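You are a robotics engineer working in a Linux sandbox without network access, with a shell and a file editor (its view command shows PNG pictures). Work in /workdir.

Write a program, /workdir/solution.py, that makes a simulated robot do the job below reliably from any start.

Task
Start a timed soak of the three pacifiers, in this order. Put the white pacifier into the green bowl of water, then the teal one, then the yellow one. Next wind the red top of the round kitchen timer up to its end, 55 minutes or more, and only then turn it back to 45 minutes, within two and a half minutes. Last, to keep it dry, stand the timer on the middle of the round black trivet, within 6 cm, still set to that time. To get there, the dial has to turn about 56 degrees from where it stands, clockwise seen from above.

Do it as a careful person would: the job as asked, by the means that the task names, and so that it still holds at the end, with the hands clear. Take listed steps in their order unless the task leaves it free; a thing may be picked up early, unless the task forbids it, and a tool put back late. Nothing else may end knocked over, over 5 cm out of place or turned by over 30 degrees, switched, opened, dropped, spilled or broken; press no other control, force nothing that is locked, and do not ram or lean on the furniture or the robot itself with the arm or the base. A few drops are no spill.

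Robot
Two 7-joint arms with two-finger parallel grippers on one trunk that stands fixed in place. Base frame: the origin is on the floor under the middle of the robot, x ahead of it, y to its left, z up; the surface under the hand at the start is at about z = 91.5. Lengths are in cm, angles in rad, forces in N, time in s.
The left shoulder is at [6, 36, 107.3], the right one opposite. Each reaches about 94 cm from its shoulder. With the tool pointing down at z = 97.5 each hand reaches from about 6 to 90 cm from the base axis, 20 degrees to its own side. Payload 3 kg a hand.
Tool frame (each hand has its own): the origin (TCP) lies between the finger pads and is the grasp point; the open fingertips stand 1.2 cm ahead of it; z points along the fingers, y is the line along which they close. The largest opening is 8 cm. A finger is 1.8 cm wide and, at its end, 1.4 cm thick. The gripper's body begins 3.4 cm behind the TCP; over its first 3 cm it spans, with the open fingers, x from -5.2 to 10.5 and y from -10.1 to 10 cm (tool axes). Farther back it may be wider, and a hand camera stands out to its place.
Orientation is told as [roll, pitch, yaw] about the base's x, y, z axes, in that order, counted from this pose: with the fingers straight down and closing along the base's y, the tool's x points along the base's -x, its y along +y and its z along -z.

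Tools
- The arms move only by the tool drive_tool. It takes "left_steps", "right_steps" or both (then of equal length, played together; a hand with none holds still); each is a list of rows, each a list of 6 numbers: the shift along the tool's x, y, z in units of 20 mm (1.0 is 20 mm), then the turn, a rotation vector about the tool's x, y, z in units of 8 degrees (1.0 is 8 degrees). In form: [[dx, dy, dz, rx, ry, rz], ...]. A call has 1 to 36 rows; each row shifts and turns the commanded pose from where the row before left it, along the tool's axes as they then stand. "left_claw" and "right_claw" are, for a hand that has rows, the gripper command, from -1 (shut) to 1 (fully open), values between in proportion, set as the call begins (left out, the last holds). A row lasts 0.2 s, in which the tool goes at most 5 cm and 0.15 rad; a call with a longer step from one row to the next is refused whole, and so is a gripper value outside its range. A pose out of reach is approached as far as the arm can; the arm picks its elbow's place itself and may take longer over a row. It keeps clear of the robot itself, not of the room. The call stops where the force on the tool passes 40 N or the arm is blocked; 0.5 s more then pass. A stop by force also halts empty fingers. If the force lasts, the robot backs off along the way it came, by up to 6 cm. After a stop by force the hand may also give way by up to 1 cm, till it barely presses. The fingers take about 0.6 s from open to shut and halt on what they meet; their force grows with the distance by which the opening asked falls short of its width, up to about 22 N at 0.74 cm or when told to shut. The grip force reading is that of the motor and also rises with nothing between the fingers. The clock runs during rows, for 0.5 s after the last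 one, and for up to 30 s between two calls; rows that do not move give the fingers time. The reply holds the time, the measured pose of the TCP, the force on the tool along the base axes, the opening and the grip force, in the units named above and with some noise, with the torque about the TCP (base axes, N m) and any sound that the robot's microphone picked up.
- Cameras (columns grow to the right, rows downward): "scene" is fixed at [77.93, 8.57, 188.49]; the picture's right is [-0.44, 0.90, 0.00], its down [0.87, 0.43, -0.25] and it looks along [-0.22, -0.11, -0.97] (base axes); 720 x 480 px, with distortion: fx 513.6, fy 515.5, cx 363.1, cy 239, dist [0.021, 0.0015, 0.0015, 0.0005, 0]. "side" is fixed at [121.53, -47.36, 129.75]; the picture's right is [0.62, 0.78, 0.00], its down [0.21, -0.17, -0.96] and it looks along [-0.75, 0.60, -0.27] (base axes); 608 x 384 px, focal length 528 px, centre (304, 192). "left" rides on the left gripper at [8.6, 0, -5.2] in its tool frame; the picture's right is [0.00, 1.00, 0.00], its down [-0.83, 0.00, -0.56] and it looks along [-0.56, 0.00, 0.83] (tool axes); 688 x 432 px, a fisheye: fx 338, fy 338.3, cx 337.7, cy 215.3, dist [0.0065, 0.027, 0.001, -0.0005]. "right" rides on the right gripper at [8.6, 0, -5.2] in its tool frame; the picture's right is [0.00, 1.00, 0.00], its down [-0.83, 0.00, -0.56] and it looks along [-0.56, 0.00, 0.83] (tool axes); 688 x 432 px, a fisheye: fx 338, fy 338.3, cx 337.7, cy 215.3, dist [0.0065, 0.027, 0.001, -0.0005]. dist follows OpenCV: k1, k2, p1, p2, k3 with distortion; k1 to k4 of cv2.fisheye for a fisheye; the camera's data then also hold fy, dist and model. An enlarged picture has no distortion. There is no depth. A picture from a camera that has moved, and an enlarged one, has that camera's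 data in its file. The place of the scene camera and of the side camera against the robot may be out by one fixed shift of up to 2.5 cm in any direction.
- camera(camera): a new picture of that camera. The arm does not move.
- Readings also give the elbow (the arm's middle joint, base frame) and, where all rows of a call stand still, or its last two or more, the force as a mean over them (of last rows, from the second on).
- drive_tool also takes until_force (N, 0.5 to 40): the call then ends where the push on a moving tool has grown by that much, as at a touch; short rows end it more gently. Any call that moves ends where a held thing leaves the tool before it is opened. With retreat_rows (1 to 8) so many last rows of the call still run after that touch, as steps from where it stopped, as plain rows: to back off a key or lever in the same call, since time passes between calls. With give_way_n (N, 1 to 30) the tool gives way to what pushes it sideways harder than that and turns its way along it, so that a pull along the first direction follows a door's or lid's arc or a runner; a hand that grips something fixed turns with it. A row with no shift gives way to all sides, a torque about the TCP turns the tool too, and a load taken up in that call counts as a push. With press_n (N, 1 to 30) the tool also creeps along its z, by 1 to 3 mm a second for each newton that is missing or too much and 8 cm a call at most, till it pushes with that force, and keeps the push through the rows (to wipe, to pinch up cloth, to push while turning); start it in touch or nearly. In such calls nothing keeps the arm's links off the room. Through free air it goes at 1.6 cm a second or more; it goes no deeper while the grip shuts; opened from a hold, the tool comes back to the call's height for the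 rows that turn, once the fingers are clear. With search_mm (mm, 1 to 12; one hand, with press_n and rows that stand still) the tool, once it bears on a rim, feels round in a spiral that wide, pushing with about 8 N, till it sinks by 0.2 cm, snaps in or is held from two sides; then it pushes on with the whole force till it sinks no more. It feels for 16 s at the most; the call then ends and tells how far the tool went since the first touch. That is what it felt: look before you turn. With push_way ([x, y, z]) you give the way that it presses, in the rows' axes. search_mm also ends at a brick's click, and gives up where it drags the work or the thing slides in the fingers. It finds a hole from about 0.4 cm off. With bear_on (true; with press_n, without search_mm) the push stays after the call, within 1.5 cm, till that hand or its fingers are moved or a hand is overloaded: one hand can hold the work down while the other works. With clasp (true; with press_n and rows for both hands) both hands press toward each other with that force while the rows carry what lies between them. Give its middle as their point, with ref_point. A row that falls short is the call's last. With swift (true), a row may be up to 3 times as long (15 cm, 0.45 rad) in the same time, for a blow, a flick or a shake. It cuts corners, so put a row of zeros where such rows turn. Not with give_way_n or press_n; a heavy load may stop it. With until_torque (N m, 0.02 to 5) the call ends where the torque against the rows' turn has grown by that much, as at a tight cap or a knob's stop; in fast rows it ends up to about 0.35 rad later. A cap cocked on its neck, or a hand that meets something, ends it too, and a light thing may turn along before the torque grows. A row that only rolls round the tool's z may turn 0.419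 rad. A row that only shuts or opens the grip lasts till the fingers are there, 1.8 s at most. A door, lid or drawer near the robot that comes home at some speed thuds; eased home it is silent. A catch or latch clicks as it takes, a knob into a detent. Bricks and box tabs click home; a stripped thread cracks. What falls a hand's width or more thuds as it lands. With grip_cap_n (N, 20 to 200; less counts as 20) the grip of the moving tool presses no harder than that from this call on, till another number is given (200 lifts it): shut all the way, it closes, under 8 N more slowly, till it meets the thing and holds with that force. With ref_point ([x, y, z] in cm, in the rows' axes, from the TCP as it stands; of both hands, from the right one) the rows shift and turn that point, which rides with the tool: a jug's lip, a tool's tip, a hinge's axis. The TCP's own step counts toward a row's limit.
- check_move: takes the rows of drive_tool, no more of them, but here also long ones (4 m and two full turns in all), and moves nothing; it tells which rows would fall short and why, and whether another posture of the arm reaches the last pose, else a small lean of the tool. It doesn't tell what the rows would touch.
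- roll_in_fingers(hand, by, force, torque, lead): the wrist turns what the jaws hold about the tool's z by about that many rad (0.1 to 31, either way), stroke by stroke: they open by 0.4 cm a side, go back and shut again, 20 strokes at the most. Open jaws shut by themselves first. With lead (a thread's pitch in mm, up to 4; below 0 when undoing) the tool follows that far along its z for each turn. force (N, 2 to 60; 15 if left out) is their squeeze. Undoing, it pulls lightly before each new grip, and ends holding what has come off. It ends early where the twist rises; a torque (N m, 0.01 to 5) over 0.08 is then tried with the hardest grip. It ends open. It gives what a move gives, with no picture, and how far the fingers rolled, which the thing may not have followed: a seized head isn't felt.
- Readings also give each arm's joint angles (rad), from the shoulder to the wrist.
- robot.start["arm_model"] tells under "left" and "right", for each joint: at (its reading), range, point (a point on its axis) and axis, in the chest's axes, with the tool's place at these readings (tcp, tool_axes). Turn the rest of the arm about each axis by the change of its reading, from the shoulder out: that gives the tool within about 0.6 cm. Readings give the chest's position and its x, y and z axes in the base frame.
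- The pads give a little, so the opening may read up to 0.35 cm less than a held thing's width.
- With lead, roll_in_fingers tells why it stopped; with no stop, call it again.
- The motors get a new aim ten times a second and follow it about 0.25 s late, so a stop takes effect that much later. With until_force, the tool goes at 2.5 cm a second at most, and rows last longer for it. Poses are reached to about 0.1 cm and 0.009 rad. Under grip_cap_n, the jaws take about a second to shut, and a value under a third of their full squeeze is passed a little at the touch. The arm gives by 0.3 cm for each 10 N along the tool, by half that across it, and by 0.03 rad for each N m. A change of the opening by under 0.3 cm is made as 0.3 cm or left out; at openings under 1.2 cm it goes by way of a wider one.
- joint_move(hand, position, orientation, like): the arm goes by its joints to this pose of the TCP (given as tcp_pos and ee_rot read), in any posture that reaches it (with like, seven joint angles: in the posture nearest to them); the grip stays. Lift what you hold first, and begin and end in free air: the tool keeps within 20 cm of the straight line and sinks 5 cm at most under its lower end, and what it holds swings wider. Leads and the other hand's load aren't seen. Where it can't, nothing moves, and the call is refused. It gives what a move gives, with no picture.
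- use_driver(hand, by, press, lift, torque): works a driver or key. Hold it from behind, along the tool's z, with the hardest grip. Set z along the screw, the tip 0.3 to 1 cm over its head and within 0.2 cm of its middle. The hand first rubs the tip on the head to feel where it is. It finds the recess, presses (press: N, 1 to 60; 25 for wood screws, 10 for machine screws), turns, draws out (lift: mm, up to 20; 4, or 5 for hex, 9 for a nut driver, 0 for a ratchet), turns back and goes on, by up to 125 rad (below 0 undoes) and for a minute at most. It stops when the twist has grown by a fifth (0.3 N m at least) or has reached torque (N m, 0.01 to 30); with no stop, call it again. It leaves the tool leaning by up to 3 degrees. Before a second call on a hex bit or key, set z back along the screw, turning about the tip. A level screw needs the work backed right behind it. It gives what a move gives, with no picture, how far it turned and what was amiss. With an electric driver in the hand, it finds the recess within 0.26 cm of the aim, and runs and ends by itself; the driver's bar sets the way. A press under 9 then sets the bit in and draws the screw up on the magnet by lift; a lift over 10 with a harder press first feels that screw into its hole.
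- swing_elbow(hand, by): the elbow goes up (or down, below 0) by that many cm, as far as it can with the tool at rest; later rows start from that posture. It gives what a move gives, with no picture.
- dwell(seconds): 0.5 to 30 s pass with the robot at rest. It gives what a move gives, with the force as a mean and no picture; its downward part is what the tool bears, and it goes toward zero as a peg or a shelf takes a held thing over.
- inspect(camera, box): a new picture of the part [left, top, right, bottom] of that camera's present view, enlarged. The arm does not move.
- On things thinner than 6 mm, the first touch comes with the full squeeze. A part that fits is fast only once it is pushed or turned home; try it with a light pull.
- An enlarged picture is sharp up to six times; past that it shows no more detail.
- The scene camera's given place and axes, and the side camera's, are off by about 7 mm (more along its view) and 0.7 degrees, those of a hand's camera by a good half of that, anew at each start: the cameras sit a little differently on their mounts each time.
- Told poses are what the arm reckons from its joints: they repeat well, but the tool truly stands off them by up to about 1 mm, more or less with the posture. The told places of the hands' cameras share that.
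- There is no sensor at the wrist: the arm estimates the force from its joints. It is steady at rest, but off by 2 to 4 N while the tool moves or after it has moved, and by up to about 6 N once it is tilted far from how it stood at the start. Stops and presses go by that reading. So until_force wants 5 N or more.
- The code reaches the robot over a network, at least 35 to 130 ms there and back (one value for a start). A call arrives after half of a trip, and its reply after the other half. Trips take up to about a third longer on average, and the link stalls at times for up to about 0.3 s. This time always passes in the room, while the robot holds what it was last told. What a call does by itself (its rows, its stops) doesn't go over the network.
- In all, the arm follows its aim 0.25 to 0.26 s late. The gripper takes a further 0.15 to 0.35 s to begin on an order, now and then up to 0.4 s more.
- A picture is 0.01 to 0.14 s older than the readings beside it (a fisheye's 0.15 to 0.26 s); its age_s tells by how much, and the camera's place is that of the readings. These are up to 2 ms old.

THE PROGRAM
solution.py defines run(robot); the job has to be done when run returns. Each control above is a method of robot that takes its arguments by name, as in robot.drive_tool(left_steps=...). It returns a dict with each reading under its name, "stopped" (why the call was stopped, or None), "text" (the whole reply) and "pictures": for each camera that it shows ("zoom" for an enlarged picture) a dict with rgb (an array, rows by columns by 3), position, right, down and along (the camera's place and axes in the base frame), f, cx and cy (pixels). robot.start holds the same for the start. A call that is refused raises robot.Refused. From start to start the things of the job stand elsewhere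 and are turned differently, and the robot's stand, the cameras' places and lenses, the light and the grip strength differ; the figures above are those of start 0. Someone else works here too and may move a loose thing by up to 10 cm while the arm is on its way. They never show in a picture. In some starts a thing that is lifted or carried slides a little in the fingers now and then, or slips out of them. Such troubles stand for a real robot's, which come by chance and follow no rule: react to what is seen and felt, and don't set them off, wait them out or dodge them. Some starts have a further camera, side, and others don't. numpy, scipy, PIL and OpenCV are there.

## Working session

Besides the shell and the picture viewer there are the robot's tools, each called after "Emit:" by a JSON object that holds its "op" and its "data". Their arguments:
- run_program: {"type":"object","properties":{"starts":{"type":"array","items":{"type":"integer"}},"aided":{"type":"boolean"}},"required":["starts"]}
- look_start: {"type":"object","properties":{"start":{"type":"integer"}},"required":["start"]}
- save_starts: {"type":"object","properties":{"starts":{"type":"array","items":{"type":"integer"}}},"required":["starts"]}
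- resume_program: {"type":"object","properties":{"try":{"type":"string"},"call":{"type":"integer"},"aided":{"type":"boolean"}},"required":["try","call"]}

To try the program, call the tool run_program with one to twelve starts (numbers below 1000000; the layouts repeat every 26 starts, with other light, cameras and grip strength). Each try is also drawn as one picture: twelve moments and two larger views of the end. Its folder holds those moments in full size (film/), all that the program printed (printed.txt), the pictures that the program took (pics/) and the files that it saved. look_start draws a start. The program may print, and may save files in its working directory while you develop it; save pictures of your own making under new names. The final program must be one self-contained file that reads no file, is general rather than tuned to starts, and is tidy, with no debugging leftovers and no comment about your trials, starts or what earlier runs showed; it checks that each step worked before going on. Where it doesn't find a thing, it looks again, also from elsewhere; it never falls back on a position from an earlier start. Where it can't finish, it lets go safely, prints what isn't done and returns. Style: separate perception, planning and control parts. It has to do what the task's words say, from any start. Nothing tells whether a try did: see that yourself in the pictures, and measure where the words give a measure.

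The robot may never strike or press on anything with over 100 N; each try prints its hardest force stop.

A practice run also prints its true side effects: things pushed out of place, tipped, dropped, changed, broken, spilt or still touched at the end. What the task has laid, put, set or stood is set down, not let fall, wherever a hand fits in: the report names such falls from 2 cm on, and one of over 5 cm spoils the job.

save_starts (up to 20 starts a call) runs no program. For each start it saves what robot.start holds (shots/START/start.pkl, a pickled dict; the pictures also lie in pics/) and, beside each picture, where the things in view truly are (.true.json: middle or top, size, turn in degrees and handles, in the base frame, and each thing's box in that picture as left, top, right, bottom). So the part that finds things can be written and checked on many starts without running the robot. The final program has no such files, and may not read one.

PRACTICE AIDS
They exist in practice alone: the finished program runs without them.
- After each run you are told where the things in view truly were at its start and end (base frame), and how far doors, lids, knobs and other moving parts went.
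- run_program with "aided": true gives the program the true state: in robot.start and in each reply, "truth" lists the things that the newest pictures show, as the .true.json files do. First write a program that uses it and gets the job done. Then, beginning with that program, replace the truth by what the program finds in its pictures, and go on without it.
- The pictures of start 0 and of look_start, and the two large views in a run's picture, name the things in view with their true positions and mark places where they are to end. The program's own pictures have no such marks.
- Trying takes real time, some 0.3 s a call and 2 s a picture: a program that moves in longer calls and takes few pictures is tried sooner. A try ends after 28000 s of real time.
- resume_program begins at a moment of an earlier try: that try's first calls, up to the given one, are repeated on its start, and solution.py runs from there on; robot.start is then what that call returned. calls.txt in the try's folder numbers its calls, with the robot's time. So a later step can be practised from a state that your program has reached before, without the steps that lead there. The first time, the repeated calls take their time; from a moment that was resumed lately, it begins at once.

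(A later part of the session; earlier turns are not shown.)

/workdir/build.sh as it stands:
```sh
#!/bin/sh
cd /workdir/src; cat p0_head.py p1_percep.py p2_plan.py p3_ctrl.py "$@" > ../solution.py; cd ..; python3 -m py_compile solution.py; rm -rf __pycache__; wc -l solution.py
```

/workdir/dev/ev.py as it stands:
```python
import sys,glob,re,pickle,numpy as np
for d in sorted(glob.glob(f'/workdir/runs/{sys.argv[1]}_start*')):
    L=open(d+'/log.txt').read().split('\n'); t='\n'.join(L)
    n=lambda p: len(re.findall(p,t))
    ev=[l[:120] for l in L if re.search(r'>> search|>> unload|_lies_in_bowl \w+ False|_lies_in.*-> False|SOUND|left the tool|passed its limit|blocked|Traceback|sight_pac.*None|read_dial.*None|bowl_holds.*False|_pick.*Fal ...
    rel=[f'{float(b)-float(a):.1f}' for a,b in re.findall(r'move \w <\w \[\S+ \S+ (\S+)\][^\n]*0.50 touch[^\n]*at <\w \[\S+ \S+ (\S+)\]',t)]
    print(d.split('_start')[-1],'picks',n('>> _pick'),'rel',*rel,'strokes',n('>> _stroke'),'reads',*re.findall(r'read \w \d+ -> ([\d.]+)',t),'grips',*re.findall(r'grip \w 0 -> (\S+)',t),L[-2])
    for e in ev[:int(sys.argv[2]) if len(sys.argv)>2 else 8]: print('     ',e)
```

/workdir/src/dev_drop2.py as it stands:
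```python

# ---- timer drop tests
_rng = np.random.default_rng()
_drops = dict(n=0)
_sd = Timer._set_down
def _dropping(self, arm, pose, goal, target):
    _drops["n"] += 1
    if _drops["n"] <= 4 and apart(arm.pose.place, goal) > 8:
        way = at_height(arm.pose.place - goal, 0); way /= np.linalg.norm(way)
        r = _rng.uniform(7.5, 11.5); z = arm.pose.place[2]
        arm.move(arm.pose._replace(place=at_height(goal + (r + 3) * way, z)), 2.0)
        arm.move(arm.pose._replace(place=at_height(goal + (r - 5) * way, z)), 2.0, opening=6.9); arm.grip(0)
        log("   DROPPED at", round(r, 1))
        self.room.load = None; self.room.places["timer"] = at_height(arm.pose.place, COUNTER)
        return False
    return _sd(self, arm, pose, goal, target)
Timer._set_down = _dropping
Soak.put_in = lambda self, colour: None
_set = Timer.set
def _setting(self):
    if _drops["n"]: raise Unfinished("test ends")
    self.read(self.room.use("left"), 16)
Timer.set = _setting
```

Emit:
{"op": "run_program", "data": {"starts": [1,5,2,4,7,10], "aided": true}}

```text
start 1: the program ran to its end; ended at 297 s after 200 calls; force stops 0; side effects: none; picture: runs/019_start1/film.png
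truly, at the start (base frame, cm): pacifier middle [70.0, -18.4, 93.5], turned 0.0 degrees; cereal bowl middle [92.9, -21.6, 94.3], turned 99.0 degrees; pacifier middle [86.0, -3.4, 93.5], turned 0.0 degrees; pacifier middle [68.0, -28.4, 93.5], turned 0.0 degrees; dial middle [73.0, -3.0, 96.3], turned to 289.3 degrees (shut 0.0, open 355.0); kitchen timer middle [73.0, -3.0, 93.2], turned 0.0 degrees; trivet top [73.0, 16.0, 93.3], turned 0.0 degrees; bottle teat middle [75.5, 32.0, 105.1], turned 0.0 degrees; trivet middle [73.0, 16.0, 92.4], turned 0.0 degrees
truly, at the end (base frame, cm): pacifier middle [91.4, -20.4, 94.7], turned -11.0 degrees; cereal bowl middle [92.9, -21.6, 94.3], turned 99.0 degrees; pacifier middle [94.0, -18.2, 94.8], turned -17.0 degrees; pacifier middle [93.1, -23.2, 94.5], turned 19.0 degrees; dial middle [73.2, 15.7, 98.1], turned to 269.9 degrees (shut 0.0, open 355.0); kitchen timer middle [73.2, 15.7, 95.0], turned 101.0 degrees; trivet top [73.0, 16.0, 93.3], turned 0.0 degrees; bottle teat middle [75.5, 32.0, 105.1], turned 0.0 degrees; paper towel middle [56.2, -59.5, 91.6], its own corners [[44.0, -56.0, 91.5], [58.4, -72.0, 91.5], [68.4, -63.0, 91.7], [54.0, -47.0, 91.5]], 100% lying open; baby bottle middle [75.5, 32.0, 97.6], turned 0.0 degrees
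truly, parts that move: dial turns from 0 (shut) to 355 (open) degrees: 289.3 at the start, 267.9 to 344.8 on the way, 269.9 at the end; muffin box lid turns from 0 (shut) to 150 (open) degrees: -0 at the start, -0 to -0 on the way, -0 at the end
done: put the white pacifier into the bowl
done: put the teal pacifier into the bowl
done: put the yellow pacifier into the bowl
done: set the timer
done: stand the timer on the trivet

start 5: the program ran to its end; ended at 270 s after 181 calls; force stops 0; side effects: none; picture: runs/019_start5/film.png
truly, at the start (base frame, cm): pacifier middle [65.0, -13.4, 93.5], turned 0.0 degrees; cereal bowl middle [84.9, -14.4, 94.3], turned -156.0 degrees; pacifier middle [81.0, 1.6, 93.5], turned 0.0 degrees; pacifier middle [63.0, -23.4, 93.5], turned 0.0 degrees; dial middle [68.0, 2.0, 96.3], turned to 289.3 degrees (shut 0.0, open 355.0); kitchen timer middle [68.0, 2.0, 93.2], turned 0.0 degrees; trivet top [67.3, 16.0, 93.3], turned -176.0 degrees; muffin middle [74.0, -48.6, 95.4]; muffin box lid middle [80.1, -47.0, 98.4], turned to -0.0 degrees (shut 0.0, open 150.0); bottle teat middle [70.5, 37.0, 105.1], turned 0.0 degrees; muffin middle [69.9, -55.5, 95.4]; trivet middle [67.3, 16.0, 92.4], turned -176.0 degrees; paper towel middle [51.2, -54.5, 91.6], its own corners [[39.0, -51.0, 91.5], [53.4, -67.0, 91.5], [63.4, -58.0, 91.7], [49.0, -42.0, 91.5]], 100% lying open; muffin box middle [80.0, -47.0, 93.5], turned 59.0 degrees; muffin middle [85.6, -46.0, 95.4]; muffin middle [81.4, -53.0, 95.4]
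truly, at the end (base frame, cm): pacifier middle [84.0, -14.5, 94.5], turned -17.0 degrees; cereal bowl middle [84.9, -14.4, 94.3], turned -156.0 degrees; pacifier middle [86.9, -12.2, 94.6], turned -15.0 degrees; pacifier middle [86.5, -16.3, 94.9], turned 8.0 degrees; dial middle [67.4, 15.9, 98.1], turned to 273.2 degrees (shut 0.0, open 355.0); kitchen timer middle [67.4, 15.9, 95.0], turned -5.0 degrees; trivet top [67.3, 16.0, 93.3], turned -176.0 degrees; bottle teat middle [70.5, 37.0, 105.1], turned 0.0 degrees; paper towel middle [51.2, -54.5, 91.6], its own corners [[39.0, -51.0, 91.5], [53.4, -67.0, 91.5], [63.4, -58.0, 91.7], [49.0, -42.0, 91.5]], 100% lying open; baby bottle middle [70.5, 37.0, 97.6], turned 0.0 degrees; muffin middle [69.9, -55.5, 95.4]
truly, parts that move: dial turns from 0 (shut) to 355 (open) degrees: 289.3 at the start, 268.3 to 343.9 on the way, 273.2 at the end; muffin box lid turns from 0 (shut) to 150 (open) degrees: -0 at the start, -0 to -0 on the way, -0 at the end
done: put the white pacifier into the bowl
done: put the teal pacifier into the bowl
done: put the yellow pacifier into the bowl
done: set the timer
done: stand the timer on the trivet

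start 2: the program ran to its end; ended at 239 s after 149 calls; force stops 0; side effects: none; picture: runs/019_start2/film.png
truly, at the start (base frame, cm): pacifier middle [60.0, -18.4, 93.5], turned 0.0 degrees; cereal bowl middle [82.2, -15.1, 94.3], turned 3.0 degrees; pacifier middle [76.0, -3.4, 93.5], turned 0.0 degrees; pacifier middle [58.0, -28.4, 93.5], turned 0.0 degrees; dial middle [63.0, -3.0, 96.3], turned to 289.3 degrees (shut 0.0, open 355.0); kitchen timer middle [63.0, -3.0, 93.2], turned 0.0 degrees; trivet top [63.0, 16.0, 93.3], turned 0.0 degrees; bottle teat middle [65.5, 32.0, 105.1], turned 0.0 degrees; trivet middle [63.0, 16.0, 92.4], turned 0.0 degrees; baby bottle middle [65.5, 32.0, 97.6], turned 0.0 degrees
truly, at the end (base frame, cm): pacifier middle [85.0, -15.3, 94.7], turned -9.0 degrees; cereal bowl middle [82.2, -15.1, 94.3], turned 3.0 degrees; pacifier middle [80.6, -13.4, 94.4], turned -22.0 degrees; pacifier middle [82.4, -17.7, 94.8], turned 8.0 degrees; dial middle [63.0, 15.9, 98.1], turned to 268.5 degrees (shut 0.0, open 355.0); kitchen timer middle [63.0, 15.9, 95.0], turned 23.0 degrees; trivet top [63.0, 16.0, 93.3], turned 0.0 degrees; bottle teat middle [65.5, 32.0, 105.1], turned 0.0 degrees; baby bottle middle [65.5, 32.0, 97.6], turned 0.0 degrees; paper towel middle [46.2, -59.5, 91.6], its own corners [[34.0, -56.0, 91.5], [48.4, -72.0, 91.5], [58.4, -63.0, 91.7], [44.0, -47.0, 91.5]], 100% lying open; muffin middle [69.0, -53.6, 95.4]; muffin middle [64.9, -60.5, 95.4]; trivet middle [63.0, 16.0, 92.4], turned 0.0 degrees
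truly, parts that move: dial turns from 0 (shut) to 355 (open) degrees: 289.3 at the start, 268.5 to 345.1 on the way, 268.5 at the end; muffin box lid turns from 0 (shut) to 150 (open) degrees: -0 at the start, -0 to -0 on the way, -0 at the end
done: put the white pacifier into the bowl
done: put the teal pacifier into the bowl
done: put the yellow pacifier into the bowl
done: set the timer
done: stand the timer on the trivet

start 4: the program ran to its end; ended at 192 s after 131 calls; force stops 0; side effects: none; picture: runs/019_start4/film.png
truly, at the start (base frame, cm): pacifier middle [60.0, -13.4, 93.5], turned 0.0 degrees; cereal bowl middle [85.9, -13.6, 94.3], turned -7.0 degrees; pacifier middle [76.0, 1.6, 93.5], turned 0.0 degrees; pacifier middle [58.0, -23.4, 93.5], turned 0.0 degrees; dial middle [63.0, 2.0, 96.3], turned to 289.2 degrees (shut 0.0, open 355.0); kitchen timer middle [63.0, 2.0, 93.2], turned 0.0 degrees; trivet top [63.0, 21.0, 93.3], turned 0.0 degrees; bottle teat middle [65.5, 37.0, 105.1], turned 0.0 degrees; trivet middle [63.0, 21.0, 92.4], turned 0.0 degrees; nut tub lid middle [84.5, 17.0, 96.4], turned 20.0 degrees; walnut middle [79.2, 18.5, 93.0], turned -180.0 degrees; baby bottle middle [65.5, 37.0, 97.6], turned 0.0 degrees; walnut middle [80.2, 15.6, 93.0], turned -6.0 degrees; walnut middle [81.4, 12.5, 93.0], turned -9.0 degrees; walnut middle [82.1, 19.5, 93.0], turned 81.0 degrees; walnut middle [83.0, 16.7, 93.0], turned -26.0 degrees
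truly, at the end (base frame, cm): pacifier middle [87.5, -16.0, 94.5], turned -18.0 degrees; cereal bowl middle [85.9, -13.6, 94.3], turned -7.0 degrees; pacifier middle [85.2, -13.0, 94.4], turned -3.0 degrees; pacifier middle [88.2, -12.0, 94.6], turned 13.0 degrees; dial middle [62.9, 20.6, 98.1], turned to 271.5 degrees (shut 0.0, open 355.0); kitchen timer middle [62.9, 20.6, 95.0], turned 11.0 degrees; trivet top [63.0, 21.0, 93.3], turned 0.0 degrees; bottle teat middle [65.5, 37.0, 105.1], turned 0.0 degrees; paper towel middle [46.2, -54.5, 91.6], its own corners [[34.0, -51.0, 91.5], [48.4, -67.0, 91.5], [58.4, -58.0, 91.7], [44.0, -42.0, 91.5]], 100% lying open; baby bottle middle [65.5, 37.0, 97.6], turned 0.0 degrees; muffin middle [64.9, -55.5, 95.4]; muffin middle [69.0, -48.6, 95.4]; trivet middle [63.0, 21.0, 92.4], turned 0.0 degrees; muffin box lid middle [75.1, -47.0, 98.4], turned to -0.0 degrees (shut 0.0, open 150.0)
truly, parts that move: dial turns from 0 (shut) to 355 (open) degrees: 289.2 at the start, 271.5 to 346 on the way, 271.5 at the end; muffin box lid turns from 0 (shut) to 150 (open) degrees: -0 at the start, -0 to -0 on the way, -0 at the end
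done: put the white pacifier into the bowl
done: put the teal pacifier into the bowl
done: put the yellow pacifier into the bowl
done: set the timer
done: stand the timer on the trivet

start 7: the program ran to its end; ended at 188 s after 125 calls; force stops 0; side effects: none; picture: runs/019_start7/film.png
truly, at the start (base frame, cm): pacifier middle [65.0, -18.4, 93.5], turned 0.0 degrees; cereal bowl middle [77.9, -20.7, 94.3], turned -95.0 degrees; pacifier middle [81.0, -3.4, 93.5], turned 0.0 degrees; pacifier middle [63.0, -28.4, 93.5], turned 0.0 degrees; dial middle [68.0, -3.0, 96.3], turned to 289.3 degrees (shut 0.0, open 355.0); kitchen timer middle [68.0, -3.0, 93.2], turned 0.0 degrees; trivet top [68.0, 16.0, 93.3], turned 0.0 degrees; bottle teat middle [70.5, 32.0, 105.1], turned 0.0 degrees; trivet middle [68.0, 16.0, 92.4], turned 0.0 degrees; baby bottle middle [70.5, 32.0, 97.6], turned 0.0 degrees; walnut middle [84.2, 13.5, 93.0], turned -180.0 degrees; walnut middle [85.2, 10.6, 93.0], turned -6.0 degrees; nut tub lid middle [89.5, 12.0, 96.4], turned 20.0 degrees; muffin middle [74.0, -53.6, 95.4]; walnut middle [87.1, 14.5, 93.0], turned 81.0 degrees; walnut middle [86.4, 7.5, 93.0], turned -9.0 degrees
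truly, at the end (base frame, cm): pacifier middle [80.4, -20.1, 94.7], turned -2.0 degrees; cereal bowl middle [77.9, -20.7, 94.3], turned -95.0 degrees; pacifier middle [78.9, -23.0, 94.5], turned -18.0 degrees; pacifier middle [77.8, -18.4, 94.4], turned 23.0 degrees; dial middle [68.1, 16.0, 98.1], turned to 270.9 degrees (shut 0.0, open 355.0); kitchen timer middle [68.1, 16.0, 95.0], turned -32.0 degrees; trivet top [68.0, 16.0, 93.3], turned 0.0 degrees; bottle teat middle [70.5, 32.0, 105.1], turned 0.0 degrees; paper towel middle [51.2, -59.5, 91.6], its own corners [[39.0, -56.0, 91.5], [53.4, -72.0, 91.5], [63.4, -63.0, 91.7], [49.0, -47.0, 91.5]], 100% lying open; baby bottle middle [70.5, 32.0, 97.6], turned 0.0 degrees
truly, parts that move: dial turns from 0 (shut) to 355 (open) degrees: 289.3 at the start, 270.9 to 346.6 on the way, 270.9 at the end; muffin box lid turns from 0 (shut) to 150 (open) degrees: -0 at the start, -0 to -0 on the way, -0 at the end
done: put the white pacifier into the bowl
done: put the teal pacifier into the bowl
done: put the yellow pacifier into the bowl
done: set the timer
done: stand the timer on the trivet

start 10: the program ran to its end; ended at 275 s after 195 calls; force stops 0; side effects: none; picture: runs/019_start10/film.png
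truly, at the start (base frame, cm): pacifier middle [65.0, -13.4, 93.5], turned 0.0 degrees; cereal bowl middle [86.3, -14.6, 94.3], turned 102.0 degrees; pacifier middle [81.0, 1.6, 93.5], turned 0.0 degrees; pacifier middle [63.0, -23.4, 93.5], turned 0.0 degrees; dial middle [68.0, 2.0, 96.3], turned to 289.3 degrees (shut 0.0, open 355.0); kitchen timer middle [68.0, 2.0, 93.2], turned 0.0 degrees; trivet top [68.0, 21.0, 93.3], turned 0.0 degrees; bottle teat middle [70.5, 37.0, 105.1], turned 0.0 degrees; baby bottle middle [70.5, 37.0, 97.6], turned 0.0 degrees; trivet middle [68.0, 21.0, 92.4], turned 0.0 degrees; walnut middle [84.2, 18.5, 93.0], turned -180.0 degrees; cookie middle [85.1, 33.8, 94.4], turned 120.0 degrees; cookie middle [85.1, 33.8, 93.4], turned -120.0 degrees; nut tub lid middle [89.5, 17.0, 96.4], turned 20.0 degrees; walnut middle [85.2, 15.6, 93.0], turned -6.0 degrees; cookie middle [85.1, 33.8, 92.4], turned 0.0 degrees
truly, at the end (base frame, cm): pacifier middle [85.3, -12.7, 94.4], turned -30.0 degrees; cereal bowl middle [86.3, -14.6, 94.3], turned 102.0 degrees; pacifier middle [88.8, -16.1, 94.5], turned -26.0 degrees; pacifier middle [84.9, -16.8, 94.8], turned 4.0 degrees; dial middle [68.1, 20.7, 98.1], turned to 271.3 degrees (shut 0.0, open 355.0); kitchen timer middle [68.1, 20.7, 95.0], turned 10.0 degrees; trivet top [68.0, 21.0, 93.3], turned 0.0 degrees; bottle teat middle [70.5, 37.0, 105.1], turned 0.0 degrees; paper towel middle [51.2, -54.5, 91.6], its own corners [[39.0, -51.0, 91.5], [53.4, -67.0, 91.5], [63.4, -58.0, 91.7], [49.0, -42.0, 91.5]], 100% lying open; baby bottle middle [70.5, 37.0, 97.6], turned 0.0 degrees; muffin middle [69.9, -55.5, 95.4]; trivet middle [68.0, 21.0, 92.4], turned 0.0 degrees
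truly, parts that move: dial turns from 0 (shut) to 355 (open) degrees: 289.3 at the start, 268.8 to 344.6 on the way, 271.3 at the end; muffin box lid turns from 0 (shut) to 150 (open) degrees: -0 at the start, -0 to -0 on the way, -0 at the end
done: put the white pacifier into the bowl
done: put the teal pacifier into the bowl
done: put the yellow pacifier into the bowl
done: set the timer
done: stand the timer on the trivet
```

```bash
cd /workdir; python3 dev/ev.py 019 6 | cut -c1-170; ./build.sh dev_tail.py dev_drop2.py
```

```text
1 picks 3 rel 0.5 1.8 1.0 strokes 2 reads 46.62 44.77 57.21 45.52 45.12 grips 1.01 1.07 0.96 6.15 6.12 6.15 END 297.0 cpu 8.7
      147.0 read_dial [83.21 -1.57 91.50] (43.62, 48.62) -> (None, None)
      149.4 read_dial [83.15 -1.58 91.50] (43.62, 48.62) -> (None, None)
      152.4 read_dial [82.98 -1.69 91.50] (43.62, 48.62) -> (None, None)
      155.4 read_dial [83.12 -2.03 91.50] (43.62, 48.62) -> (None, None)
      158.4 read_dial [83.26 -1.96 91.50] (43.62, 48.62) -> (None, None)
      160.7 read_dial [83.36 -1.78 91.50] (43.62, 48.62) -> (None, None)
10 picks 3 rel 0.8 0.6 1.5 strokes 5 reads 46.47 45.72 45.33 45.30 44.87 56.61 57.42 45.59 45.28 grips 0.92 0.92 0.82 6.09 6.13 6.13 END 274.6 cpu 8.2
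      151.9 read_dial [77.94 0.10 91.50] (43.47, 48.47) -> (None, None)
      191.0 read_dial [62.85 -17.34 91.50] (42.33, 47.33) -> (None, 0.50)
      220.4 move l <l [62.73 -17.54 99.90] y-4.01 l0.03> 1.00 -> False at <l [62.73 -17.51 99.30] y-4.02 l0.01> w5.21 [-2.098,
2 picks 3 rel 0.4 0.4 1.2 strokes 2 reads 46.59 45.73 57.44 45.27 44.90 grips 0.85 0.89 0.78 6.07 6.10 END 238.8 cpu 6.6
      150.8 read_dial [73.18 -4.36 91.50] (43.59, 48.59) -> (None, None)
      153.4 read_dial [73.01 -4.38 91.50] (43.59, 48.59) -> (None, None)
      156.6 read_dial [73.02 -4.62 91.50] (43.59, 48.59) -> (None, None)
4 picks 3 rel 1.1 0.4 0.6 strokes 2 reads 46.40 45.90 57.60 45.68 45.38 grips 0.86 0.89 0.77 6.10 END 191.6 cpu 6.4
      126.3 _carry  -> False
5 picks 3 rel 0.8 1.0 0.8 strokes 2 reads 46.53 44.71 57.23 45.78 45.61 grips 0.94 0.97 0.86 6.12 6.12 END 269.8 cpu 8.5
      148.1 read_dial [77.97 0.89 91.50] (43.53, 48.53) -> (None, None)
      150.8 read_dial [77.90 0.83 91.50] (43.53, 48.53) -> (None, None)
      153.9 read_dial [78.01 0.79 91.50] (43.53, 48.53) -> (None, None)
      156.9 read_dial [78.15 0.76 91.50] (43.53, 48.53) -> (None, None)
      160.0 read_dial [78.30 0.98 91.50] (43.53, 48.53) -> (None, None)
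      168.8 read_dial [78.00 0.88 91.50] (43.53, 48.53) -> (None, None)
7 picks 3 rel 0.4 0.9 0.5 strokes 2 reads 46.58 46.19 57.62 45.56 45.30 grips 0.86 0.90 0.79 6.12 END 188.3 cpu 5.9
      111.6 _carry  -> False
1311 solution.py
```

Emit:
{"op": "run_program", "data": {"starts": [0,6,9,12,13,16], "aided": true}}

```text
start 0: the program ran to its end; ended at 66 s after 56 calls; force stops 0; side effects: none; picture: runs/020_start0/film.png
truly, at the start (base frame, cm): pacifier middle [65.0, -8.4, 93.5], turned 0.0 degrees; cereal bowl middle [82.4, -9.8, 94.3], turned -125.0 degrees; pacifier middle [81.0, 6.6, 93.5], turned 0.0 degrees; pacifier middle [63.0, -18.4, 93.5], turned 0.0 degrees; dial middle [68.0, 7.0, 96.3], turned to 289.3 degrees (shut 0.0, open 355.0); kitchen timer middle [68.0, 7.0, 93.2], turned 0.0 degrees; trivet top [68.0, 26.0, 93.3], turned 0.0 degrees; bottle teat middle [70.5, 42.0, 105.1], turned 0.0 degrees; muffin box lid middle [80.1, -42.0, 98.4], turned to -0.0 degrees (shut 0.0, open 150.0); trivet middle [68.0, 26.0, 92.4], turned 0.0 degrees; muffin middle [74.0, -43.6, 95.4]; muffin middle [69.9, -50.5, 95.4]; baby bottle middle [70.5, 42.0, 97.6], turned 0.0 degrees; muffin box middle [80.0, -42.0, 93.5], turned 59.0 degrees; muffin middle [85.6, -41.0, 95.4]; paper towel middle [51.2, -49.5, 91.6], its own corners [[39.0, -46.0, 91.5], [53.4, -62.0, 91.5], [63.4, -53.0, 91.7], [49.0, -37.0, 91.5]], 100% lying open
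truly, at the end (base frame, cm): pacifier middle [65.0, -8.4, 93.5], turned 0.0 degrees; cereal bowl middle [82.4, -9.8, 94.3], turned -125.0 degrees; pacifier middle [81.0, 6.6, 93.5], turned 0.0 degrees; pacifier middle [63.0, -18.4, 93.5], turned 0.0 degrees; dial middle [68.0, 25.9, 98.1], turned to 282.9 degrees (shut 0.0, open 355.0); kitchen timer middle [68.0, 25.9, 95.0], turned 7.0 degrees; trivet top [68.0, 26.0, 93.3], turned 0.0 degrees; bottle teat middle [70.5, 42.0, 105.1], turned 0.0 degrees; paper towel middle [51.2, -49.5, 91.6], its own corners [[39.0, -46.0, 91.5], [53.4, -62.0, 91.5], [63.4, -53.0, 91.7], [49.0, -37.0, 91.5]], 100% lying open; baby bottle middle [70.5, 42.0, 97.6], turned 0.0 degrees; muffin middle [69.9, -50.5, 95.4]; trivet middle [68.0, 26.0, 92.4], turned 0.0 degrees; muffin middle [74.0, -43.6, 95.4]
truly, parts that move: dial turns from 0 (shut) to 355 (open) degrees: 289.3 at the start, 282.9 to 289.3 on the way, 282.9 at the end; muffin box lid turns from 0 (shut) to 150 (open) degrees: -0 at the start, -0 to -0 on the way, -0 at the end
done: put the white pacifier into the bowl
done: put the teal pacifier into the bowl
done: put the yellow pacifier into the bowl
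done: set the timer
stopped: test ends; not done: stand the timer on the trivet

start 6: the program ran to its end; ended at 306 s after 170 calls; force stops 0; side effects: timer tipped; picture: runs/020_start6/film.png
truly, at the start (base frame, cm): pacifier middle [60.0, -13.4, 93.5], turned 0.0 degrees; cereal bowl middle [72.4, -16.7, 94.3], turned 85.0 degrees; pacifier middle [76.0, 1.6, 93.5], turned 0.0 degrees; pacifier middle [58.0, -23.4, 93.5], turned 0.0 degrees; dial middle [63.0, 2.0, 96.3], turned to 289.3 degrees (shut 0.0, open 355.0); kitchen timer middle [63.0, 2.0, 93.2], turned 0.0 degrees; trivet top [63.0, 21.0, 93.3], turned 0.0 degrees; bottle teat middle [65.5, 37.0, 105.1], turned 0.0 degrees; trivet middle [63.0, 21.0, 92.4], turned 0.0 degrees; baby bottle middle [65.5, 37.0, 97.6], turned 0.0 degrees; walnut middle [79.2, 18.5, 93.0], turned -180.0 degrees; muffin box lid middle [75.1, -47.0, 98.4], turned to -0.0 degrees (shut 0.0, open 150.0); muffin middle [69.0, -48.6, 95.4]; walnut middle [80.2, 15.6, 93.0], turned -6.0 degrees; cookie middle [80.1, 33.8, 94.4], turned 120.0 degrees; nut tub lid middle [84.5, 17.0, 96.4], turned 20.0 degrees
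truly, at the end (base frame, cm): pacifier middle [60.0, -13.4, 93.5], turned 0.0 degrees; cereal bowl middle [72.4, -16.7, 94.3], turned 85.0 degrees; pacifier middle [76.0, 1.6, 93.5], turned 0.0 degrees; pacifier middle [58.0, -23.4, 93.5], turned 0.0 degrees; dial middle [62.2, 1.3, 94.6], turned to 259.1 degrees (shut 0.0, open 355.0); kitchen timer middle [62.3, 4.3, 94.6], turned -2.0 degrees; trivet top [63.0, 21.0, 93.3], turned 0.0 degrees; bottle teat middle [65.5, 37.0, 105.1], turned 0.0 degrees; paper towel middle [46.2, -54.5, 91.6], its own corners [[34.0, -51.0, 91.5], [48.4, -67.0, 91.5], [58.4, -58.0, 91.7], [44.0, -42.0, 91.5]], 100% lying open; baby bottle middle [65.5, 37.0, 97.6], turned 0.0 degrees; muffin middle [64.9, -55.5, 95.4]; muffin middle [69.0, -48.6, 95.4]; trivet middle [63.0, 21.0, 92.4], turned 0.0 degrees; muffin box lid middle [75.1, -47.0, 98.4], turned to -0.0 degrees (shut 0.0, open 150.0)
truly, parts that move: dial turns from 0 (shut) to 355 (open) degrees: 289.3 at the start, 259.1 to 289.3 on the way, 259.1 at the end; muffin box lid turns from 0 (shut) to 150 (open) degrees: -0 at the start, -0 to -0 on the way, -0 at the end; cookie box lid turns from 0 (shut) to 150 (open) degrees: -0 at the start, -0 to -0 on the way, -0 at the end
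done: put the white pacifier into the bowl
done: put the teal pacifier into the bowl
done: put the yellow pacifier into the bowl
done: set the timer
stopped: the timer could not be stood on the trivet; not done: stand the timer on the trivet

start 9: the program ran to its end; ended at 268 s after 156 calls; force stops 0; side effects: timer tipped; picture: runs/020_start9/film.png
truly, at the start (base frame, cm): pacifier middle [65.0, -13.4, 93.5], turned 0.0 degrees; cereal bowl middle [86.4, -14.4, 94.3], turned 26.0 degrees; pacifier middle [81.0, 1.6, 93.5], turned 0.0 degrees; pacifier middle [63.0, -23.4, 93.5], turned 0.0 degrees; dial middle [68.0, 2.0, 96.3], turned to 289.3 degrees (shut 0.0, open 355.0); kitchen timer middle [68.0, 2.0, 93.2], turned 0.0 degrees; trivet top [68.0, 21.0, 93.3], turned 0.0 degrees; bottle teat middle [70.5, 37.0, 105.1], turned 0.0 degrees; trivet middle [68.0, 21.0, 92.4], turned 0.0 degrees; baby bottle middle [70.5, 37.0, 97.6], turned 0.0 degrees; walnut middle [84.2, 18.5, 93.0], turned -180.0 degrees; walnut middle [85.2, 15.6, 93.0], turned -6.0 degrees; nut tub lid middle [89.5, 17.0, 96.4], turned 20.0 degrees; walnut middle [87.1, 19.5, 93.0], turned 81.0 degrees; cookie middle [85.1, 33.8, 94.4], turned 120.0 degrees; walnut middle [86.4, 12.5, 93.0], turned -9.0 degrees
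truly, at the end (base frame, cm): pacifier middle [65.0, -13.4, 93.5], turned 0.0 degrees; cereal bowl middle [86.4, -14.4, 94.3], turned 26.0 degrees; pacifier middle [81.0, 1.6, 93.5], turned 0.0 degrees; pacifier middle [63.0, -23.4, 93.5], turned 0.0 degrees; dial middle [68.8, 2.8, 94.6], turned to 264.5 degrees (shut 0.0, open 355.0); kitchen timer middle [68.4, 5.8, 94.6], turned 6.0 degrees; trivet top [68.0, 21.0, 93.3], turned 0.0 degrees; bottle teat middle [70.5, 37.0, 105.1], turned 0.0 degrees; paper towel middle [51.2, -54.5, 91.6], its own corners [[39.0, -51.0, 91.5], [53.4, -67.0, 91.5], [63.4, -58.0, 91.7], [49.0, -42.0, 91.5]], 100% lying open; baby bottle middle [70.5, 37.0, 97.6], turned 0.0 degrees; muffin middle [69.9, -55.5, 95.4]; trivet middle [68.0, 21.0, 92.4], turned 0.0 degrees
truly, parts that move: dial turns from 0 (shut) to 355 (open) degrees: 289.3 at the start, 264.5 to 289.3 on the way, 264.5 at the end; muffin box lid turns from 0 (shut) to 150 (open) degrees: -0 at the start, -0 to -0 on the way, -0 at the end
done: put the white pacifier into the bowl
done: put the teal pacifier into the bowl
done: put the yellow pacifier into the bowl
done: set the timer
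stopped: the timer could not be stood on the trivet; not done: stand the timer on the trivet

start 12: the program ran to its end; ended at 236 s after 157 calls; force stops 0; side effects: timer tipped; picture: runs/020_start12/film.png
truly, at the start (base frame, cm): pacifier middle [70.0, -18.4, 93.5], turned 0.0 degrees; cereal bowl middle [83.0, -20.6, 94.3], turned -95.0 degrees; pacifier middle [86.0, -3.4, 93.5], turned 0.0 degrees; pacifier middle [68.0, -28.4, 93.5], turned 0.0 degrees; dial middle [73.0, -3.0, 96.3], turned to 289.3 degrees (shut 0.0, open 355.0); kitchen timer middle [73.0, -3.0, 93.2], turned 0.0 degrees; trivet top [73.0, 16.0, 93.3], turned 0.0 degrees; bottle teat middle [75.5, 32.0, 105.1], turned 0.0 degrees; trivet middle [73.0, 16.0, 92.4], turned 0.0 degrees; muffin middle [79.0, -53.6, 95.4]; paper towel middle [56.2, -59.5, 91.6], its own corners [[44.0, -56.0, 91.5], [58.4, -72.0, 91.5], [68.4, -63.0, 91.7], [54.0, -47.0, 91.5]], 100% lying open; baby bottle middle [75.5, 32.0, 97.6], turned 0.0 degrees; muffin box lid middle [85.1, -52.0, 98.4], turned to -0.0 degrees (shut 0.0, open 150.0); muffin middle [74.9, -60.5, 95.4]; muffin box middle [85.0, -52.0, 93.5], turned 59.0 degrees; muffin middle [86.4, -58.0, 95.4]
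truly, at the end (base frame, cm): pacifier middle [70.0, -18.4, 93.5], turned 0.0 degrees; cereal bowl middle [83.0, -20.6, 94.3], turned -95.0 degrees; pacifier middle [86.0, -3.4, 93.5], turned 0.0 degrees; pacifier middle [68.0, -28.4, 93.5], turned 0.0 degrees; dial middle [73.2, -1.5, 94.6], turned to 267.5 degrees (shut 0.0, open 355.0); kitchen timer middle [73.1, 1.6, 94.6], turned 1.0 degrees; trivet top [73.0, 16.0, 93.3], turned 0.0 degrees; bottle teat middle [75.5, 32.0, 105.1], turned 0.0 degrees; paper towel middle [56.2, -59.5, 91.6], its own corners [[44.0, -56.0, 91.5], [58.4, -72.0, 91.5], [68.4, -63.0, 91.7], [54.0, -47.0, 91.5]], 100% lying open; baby bottle middle [75.5, 32.0, 97.6], turned 0.0 degrees
truly, parts that move: dial turns from 0 (shut) to 355 (open) degrees: 289.3 at the start, 267.5 to 289.3 on the way, 267.5 at the end; muffin box lid turns from 0 (shut) to 150 (open) degrees: -0 at the start, -0 to -0 on the way, -0 at the end
done: put the white pacifier into the bowl
done: put the teal pacifier into the bowl
done: put the yellow pacifier into the bowl
done: set the timer
stopped: the timer could not be stood on the trivet; not done: stand the timer on the trivet

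start 13: the program ran to its end; ended at 344 s after 184 calls; force stops 0; side effects: timer tipped; picture: runs/020_start13/film.png
truly, at the start (base frame, cm): pacifier middle [65.0, -13.4, 93.5], turned 0.0 degrees; cereal bowl middle [76.4, -13.1, 94.3], turned 92.0 degrees; pacifier middle [81.0, 1.6, 93.5], turned 0.0 degrees; pacifier middle [63.0, -23.4, 93.5], turned 0.0 degrees; dial middle [68.0, 2.0, 96.3], turned to 289.3 degrees (shut 0.0, open 355.0); kitchen timer middle [68.0, 2.0, 93.2], turned 0.0 degrees; trivet top [68.0, 21.0, 93.3], turned 0.0 degrees; bottle teat middle [70.5, 37.0, 105.1], turned 0.0 degrees; trivet middle [68.0, 21.0, 92.4], turned 0.0 degrees; baby bottle middle [70.5, 37.0, 97.6], turned 0.0 degrees; walnut middle [84.2, 18.5, 93.0], turned -180.0 degrees; cookie middle [85.1, 33.8, 94.4], turned 120.0 degrees; walnut middle [85.2, 15.6, 93.0], turned -6.0 degrees; cookie middle [85.1, 33.8, 93.4], turned -120.0 degrees; cookie middle [85.1, 33.8, 92.4], turned 0.0 degrees; walnut middle [87.1, 19.5, 93.0], turned 81.0 degrees
truly, at the end (base frame, cm): pacifier middle [65.0, -13.4, 93.5], turned 0.0 degrees; cereal bowl middle [76.4, -13.1, 94.3], turned 92.0 degrees; pacifier middle [81.0, 1.6, 93.5], turned 0.0 degrees; pacifier middle [63.0, -23.4, 93.5], turned 0.0 degrees; dial middle [67.4, 3.1, 94.6], turned to 253.8 degrees (shut 0.0, open 355.0); kitchen timer middle [67.3, 6.2, 94.6], turned 1.0 degrees; trivet top [68.0, 21.0, 93.3], turned 0.0 degrees; bottle teat middle [70.5, 37.0, 105.1], turned 0.0 degrees; paper towel middle [51.2, -54.5, 91.6], its own corners [[39.0, -51.0, 91.5], [53.4, -67.0, 91.5], [63.4, -58.0, 91.7], [49.0, -42.0, 91.5]], 100% lying open; baby bottle middle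 [70.5, 37.0, 97.6], turned 0.0 degrees; muffin middle [69.9, -55.5, 95.4]; trivet middle [68.0, 21.0, 92.4], turned 0.0 degrees
truly, parts that move: dial turns from 0 (shut) to 355 (open) degrees: 289.3 at the start, 253.8 to 289.3 on the way, 253.8 at the end; muffin box lid turns from 0 (shut) to 150 (open) degrees: -0 at the start, -0 to -0 on the way, -0 at the end
done: put the white pacifier into the bowl
done: put the teal pacifier into the bowl
done: put the yellow pacifier into the bowl
done: set the timer
stopped: the timer could not be stood on the trivet; not done: stand the timer on the trivet

start 16: the program ran to its end; ended at 214 s after 110 calls; force stops 0; side effects: timer tipped; picture: runs/020_start16/film.png
truly, at the start (base frame, cm): pacifier middle [65.0, -8.4, 93.5], turned 0.0 degrees; cereal bowl middle [90.0, -8.8, 94.3], turned 106.0 degrees; pacifier middle [81.0, 6.6, 93.5], turned 0.0 degrees; pacifier middle [63.0, -18.4, 93.5], turned 0.0 degrees; dial middle [68.0, 7.0, 96.3], turned to 289.3 degrees (shut 0.0, open 355.0); kitchen timer middle [68.0, 7.0, 93.2], turned 0.0 degrees; trivet top [68.0, 26.0, 93.3], turned 0.0 degrees; bottle teat middle [70.5, 42.0, 105.1], turned 0.0 degrees; muffin box lid middle [80.1, -42.0, 98.4], turned to -0.0 degrees (shut 0.0, open 150.0); trivet middle [68.0, 26.0, 92.4], turned 0.0 degrees; muffin middle [74.0, -43.6, 95.4]; baby bottle middle [70.5, 42.0, 97.6], turned 0.0 degrees; muffin middle [69.9, -50.5, 95.4]; muffin middle [85.6, -41.0, 95.4]; muffin box middle [80.0, -42.0, 93.5], turned 59.0 degrees; muffin middle [89.8, -34.1, 95.4]
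truly, at the end (base frame, cm): pacifier middle [65.0, -8.4, 93.5], turned 0.0 degrees; cereal bowl middle [90.0, -8.8, 94.3], turned 106.0 degrees; pacifier middle [81.0, 6.6, 93.5], turned 0.0 degrees; pacifier middle [63.0, -18.4, 93.5], turned 0.0 degrees; dial middle [69.1, 8.1, 94.6], turned to 267.9 degrees (shut 0.0, open 355.0); kitchen timer middle [68.9, 11.1, 94.6], turned 4.0 degrees; trivet top [68.0, 26.0, 93.3], turned 0.0 degrees; bottle teat middle [70.5, 42.0, 105.1], turned 0.0 degrees; paper towel middle [51.2, -49.5, 91.6], its own corners [[39.0, -46.0, 91.5], [53.4, -62.0, 91.5], [63.4, -53.0, 91.7], [49.0, -37.0, 91.5]], 100% lying open; baby bottle middle [70.5, 42.0, 97.6], turned 0.0 degrees; muffin middle [69.9, -50.5, 95.4]; trivet middle [68.0, 26.0, 92.4], turned 0.0 degrees; muffin middle [74.0, -43.6, 95.4]
truly, parts that move: dial turns from 0 (shut) to 355 (open) degrees: 289.3 at the start, 267.9 to 289.3 on the way, 267.9 at the end; muffin box lid turns from 0 (shut) to 150 (open) degrees: -0 at the start, -0 to -0 on the way, -0 at the end
done: put the white pacifier into the bowl
done: put the teal pacifier into the bowl
done: put the yellow pacifier into the bowl
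done: set the timer
stopped: the timer could not be stood on the trivet; not done: stand the timer on the trivet
```

```bash
cd /workdir; for d in runs/020_start*; do echo $d; grep -E "DROPPED|kit\[" $d/log.txt | awk '/DROPPED/{printf "%s ", $0; getline; print $NF}' ; done
```

```text
runs/020_start0
   DROPPED at 10.3 94.3]t26
   DROPPED at 8.0 8.0
runs/020_start12
   DROPPED at 7.7 94.2]t25
   DROPPED at 8.0 8.2
runs/020_start13
   DROPPED at 7.6 94.6]t90
runs/020_start16
   DROPPED at 9.6 7.6
runs/020_start6
   DROPPED at 8.0 94.2]t24
   DROPPED at 9.2 94.6]t90
runs/020_start9
   DROPPED at 11.5 94.3]t26
   DROPPED at 9.1 94.3]t26
   DROPPED at 8.9 94.6]t90
```

```bash
cd /workdir; wc -l src/*.py solution.py; rm -rf src_bak3; cp -r src src_bak3; cat dev/t32.py; grep -n "" runs/020_start9/log.txt | sed -n '/DROPPED at 8.9/,$p' | cut -c1-170 | grep -v mount_error | head -60
```

```text
    28 src/dev_drop.py
    23 src/dev_drop2.py
    22 src/dev_fetch.py
    12 src/dev_hand.py
    50 src/dev_tail.py
    45 src/p0_head.py
   381 src/p1_percep.py
   240 src/p2_plan.py
   572 src/p3_ctrl.py
  1311 solution.py
  2684 total
from t20 import *
L=[]
for d,i,p,v,t,w in hand_views('017'):
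    k=tr(p,'kitchen timer'); dl=tr(p,'dial')
    if k and dl and k['tilt']>10 and k['centre'][2]>90: L.append((d,i,k,dl,v,t))
pickle.dump(L,open('L.pkl','wb')); print(len(L))
ims=[];lab=[];seen=set()
for d,i,k,dl,v,t in L:
    key=(d,k['tilt'],tuple(np.round(v.origin/3)))
    if key in seen: continue
    seen.add(key); c=(np.array(k['centre'])+dl['centre'])/2
    ims.append(bgr(v.sample(grid(at_height(c,COUNTER+4),8,.1)))); lab.append(f"{d[9:]} {i} t{k['tilt']} d{apart(c,v.origin):.0f} h{v.origin[2]-COUNTER:.0f}")
montage(ims[:27],'m1.png',9,1.05,lab); print(L[0][2],L[-1][2],L[-1][3])
61:   DROPPED at 8.9
62:60.9 grip l 8.00 -> 8.00
63:   pic11 call49 left  kit[68.4, 5.8, 94.6]t90
64:62.7 >> search timer
65:   pic12 call53 left  kit[68.4, 5.8, 94.6]t90
66:73.0 find timer [68.08 16.13 91.50] 20 -> ()
67:   pic13 call55 scene  kit[68.4, 5.8, 94.6]t90
68:77.1 find timer (72.00, 0.00) 50 -> (([111.04 10.74 91.50], 0.79), ([111.19 -0.09 91.50], 0.66), ([119.41 -4.41 91.50], 0.58), ([125.66 1.64 91.50], 0.56))
69:   pic14 call59 right  kit[68.4, 5.8, 94.6]t90
71:85.8 find timer [60.00 -10.00 0.00] 25 -> (([68.45 1.49 91.50], 0.49))
72:   pic15 call61 right  kit[68.4, 5.8, 94.6]t90
74:88.2 find timer [80.00 -10.00 0.00] 25 -> ()
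75:   pic16 call63 right  kit[68.4, 5.8, 94.6]t90
76:91.0 find timer [70.00 -35.00 0.00] 25 -> ()
77:   pic17 call67 left  kit[68.4, 5.8, 94.6]t90
78:100.5 find timer [60.00 12.00 0.00] 25 -> ()
79:   pic18 call69 left  kit[68.4, 5.8, 94.6]t90
80:102.9 find timer [80.00 12.00 0.00] 25 -> ()
81:   pic19 call71 left  kit[68.4, 5.8, 94.6]t90
82:105.4 find timer [70.00 35.00 0.00] 25 -> ()
83:105.4 _carry  -> False
84:105.4 >> _carry 
85:   pic20 call75 left  kit[68.4, 5.8, 94.6]t90
86:115.8 fit_cap [68.31 0.77 91.50] -> ([68.83 0.16 91.50], 0.43)
87:115.8 fit_cap [67.88 -0.91 93.30] -> ([68.47 -2.07 93.30], 0.27)
88:116.7 grip l 8.00 -> 8.00
89:   pic21 call78 left  kit[68.4, 5.8, 94.6]t90
90:118.2 fit_cap [68.49 1.19 91.50] -> ([68.61 -0.08 91.50], 0.30)
91:118.2 fit_cap [68.22 0.28 93.30] -> ([68.62 -1.12 93.30], 0.32)
92:118.2 >> search timer
93:   pic22 call82 left  kit[68.4, 5.8, 94.6]t90
94:128.8 find timer [68.45 1.49 91.50] 20 -> ()
95:   pic23 call84 scene  kit[68.4, 5.8, 94.6]t90
96:133.1 find timer (72.00, 0.00) 50 -> (([111.01 10.71 91.50], 0.78), ([111.17 -0.16 91.50], 0.64), ([119.30 -4.41 91.50], 0.59), ([125.64 1.67 91.50], 0.56))
97:   pic24 call87 right  kit[68.4, 5.8, 94.6]t90
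98:139.0 find timer [60.00 -10.00 0.00] 25 -> (([68.42 1.46 91.50], 0.49))
99:   pic25 call89 right  kit[68.4, 5.8, 94.6]t90
100:141.3 find timer [80.00 -10.00 0.00] 25 -> ()
101:   pic26 call91 right  kit[68.4, 5.8, 94.6]t90
102:144.0 find timer [70.00 -35.00 0.00] 25 -> ()
103:   pic27 call95 left  kit[68.4, 5.8, 94.6]t90
104:153.4 find timer [60.00 12.00 0.00] 25 -> ()
105:   pic28 call97 left  kit[68.4, 5.8, 94.6]t90
106:155.7 find timer [80.00 12.00 0.00] 25 -> ()
107:   pic29 call99 left  kit[68.4, 5.8, 94.6]t90
108:158.4 find timer [70.00 35.00 0.00] 25 -> ()
109:158.4 _carry  -> False
110:158.4 >> _carry 
111:   pic30 call103 left  kit[68.4, 5.8, 94.6]t90
112:168.8 fit_cap [68.33 0.74 91.50] -> ([68.85 0.15 91.50], 0.43)
113:168.8 fit_cap [67.90 -0.96 93.30] -> ([68.49 -2.12 93.30], 0.27)
114:169.7 grip l 8.00 -> 8.00
115:   pic31 call106 left  kit[68.4, 5.8, 94.6]t90
116:171.2 fit_cap [68.45 1.19 91.50] -> ([68.57 -0.08 91.50], 0.30)
117:171.2 fit_cap [68.17 0.22 93.30] -> ([68.57 -1.14 93.30], 0.32)
118:171.2 >> search timer
119:   pic32 call110 left  kit[68.4, 5.8, 94.6]t90
120:181.7 find timer [68.42 1.46 91.50] 20 -> ()
121:   pic33 call112 scene  kit[68.4, 5.8, 94.6]t90
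122:186.0 find timer (72.00, 0.00) 50 -> (([111.03 10.72 91.50], 0.78), ([111.21 -0.17 91.50], 0.65), ([119.32 -4.40 91.50], 0.58), ([125.64 1.61 91.50], 0.55))
```

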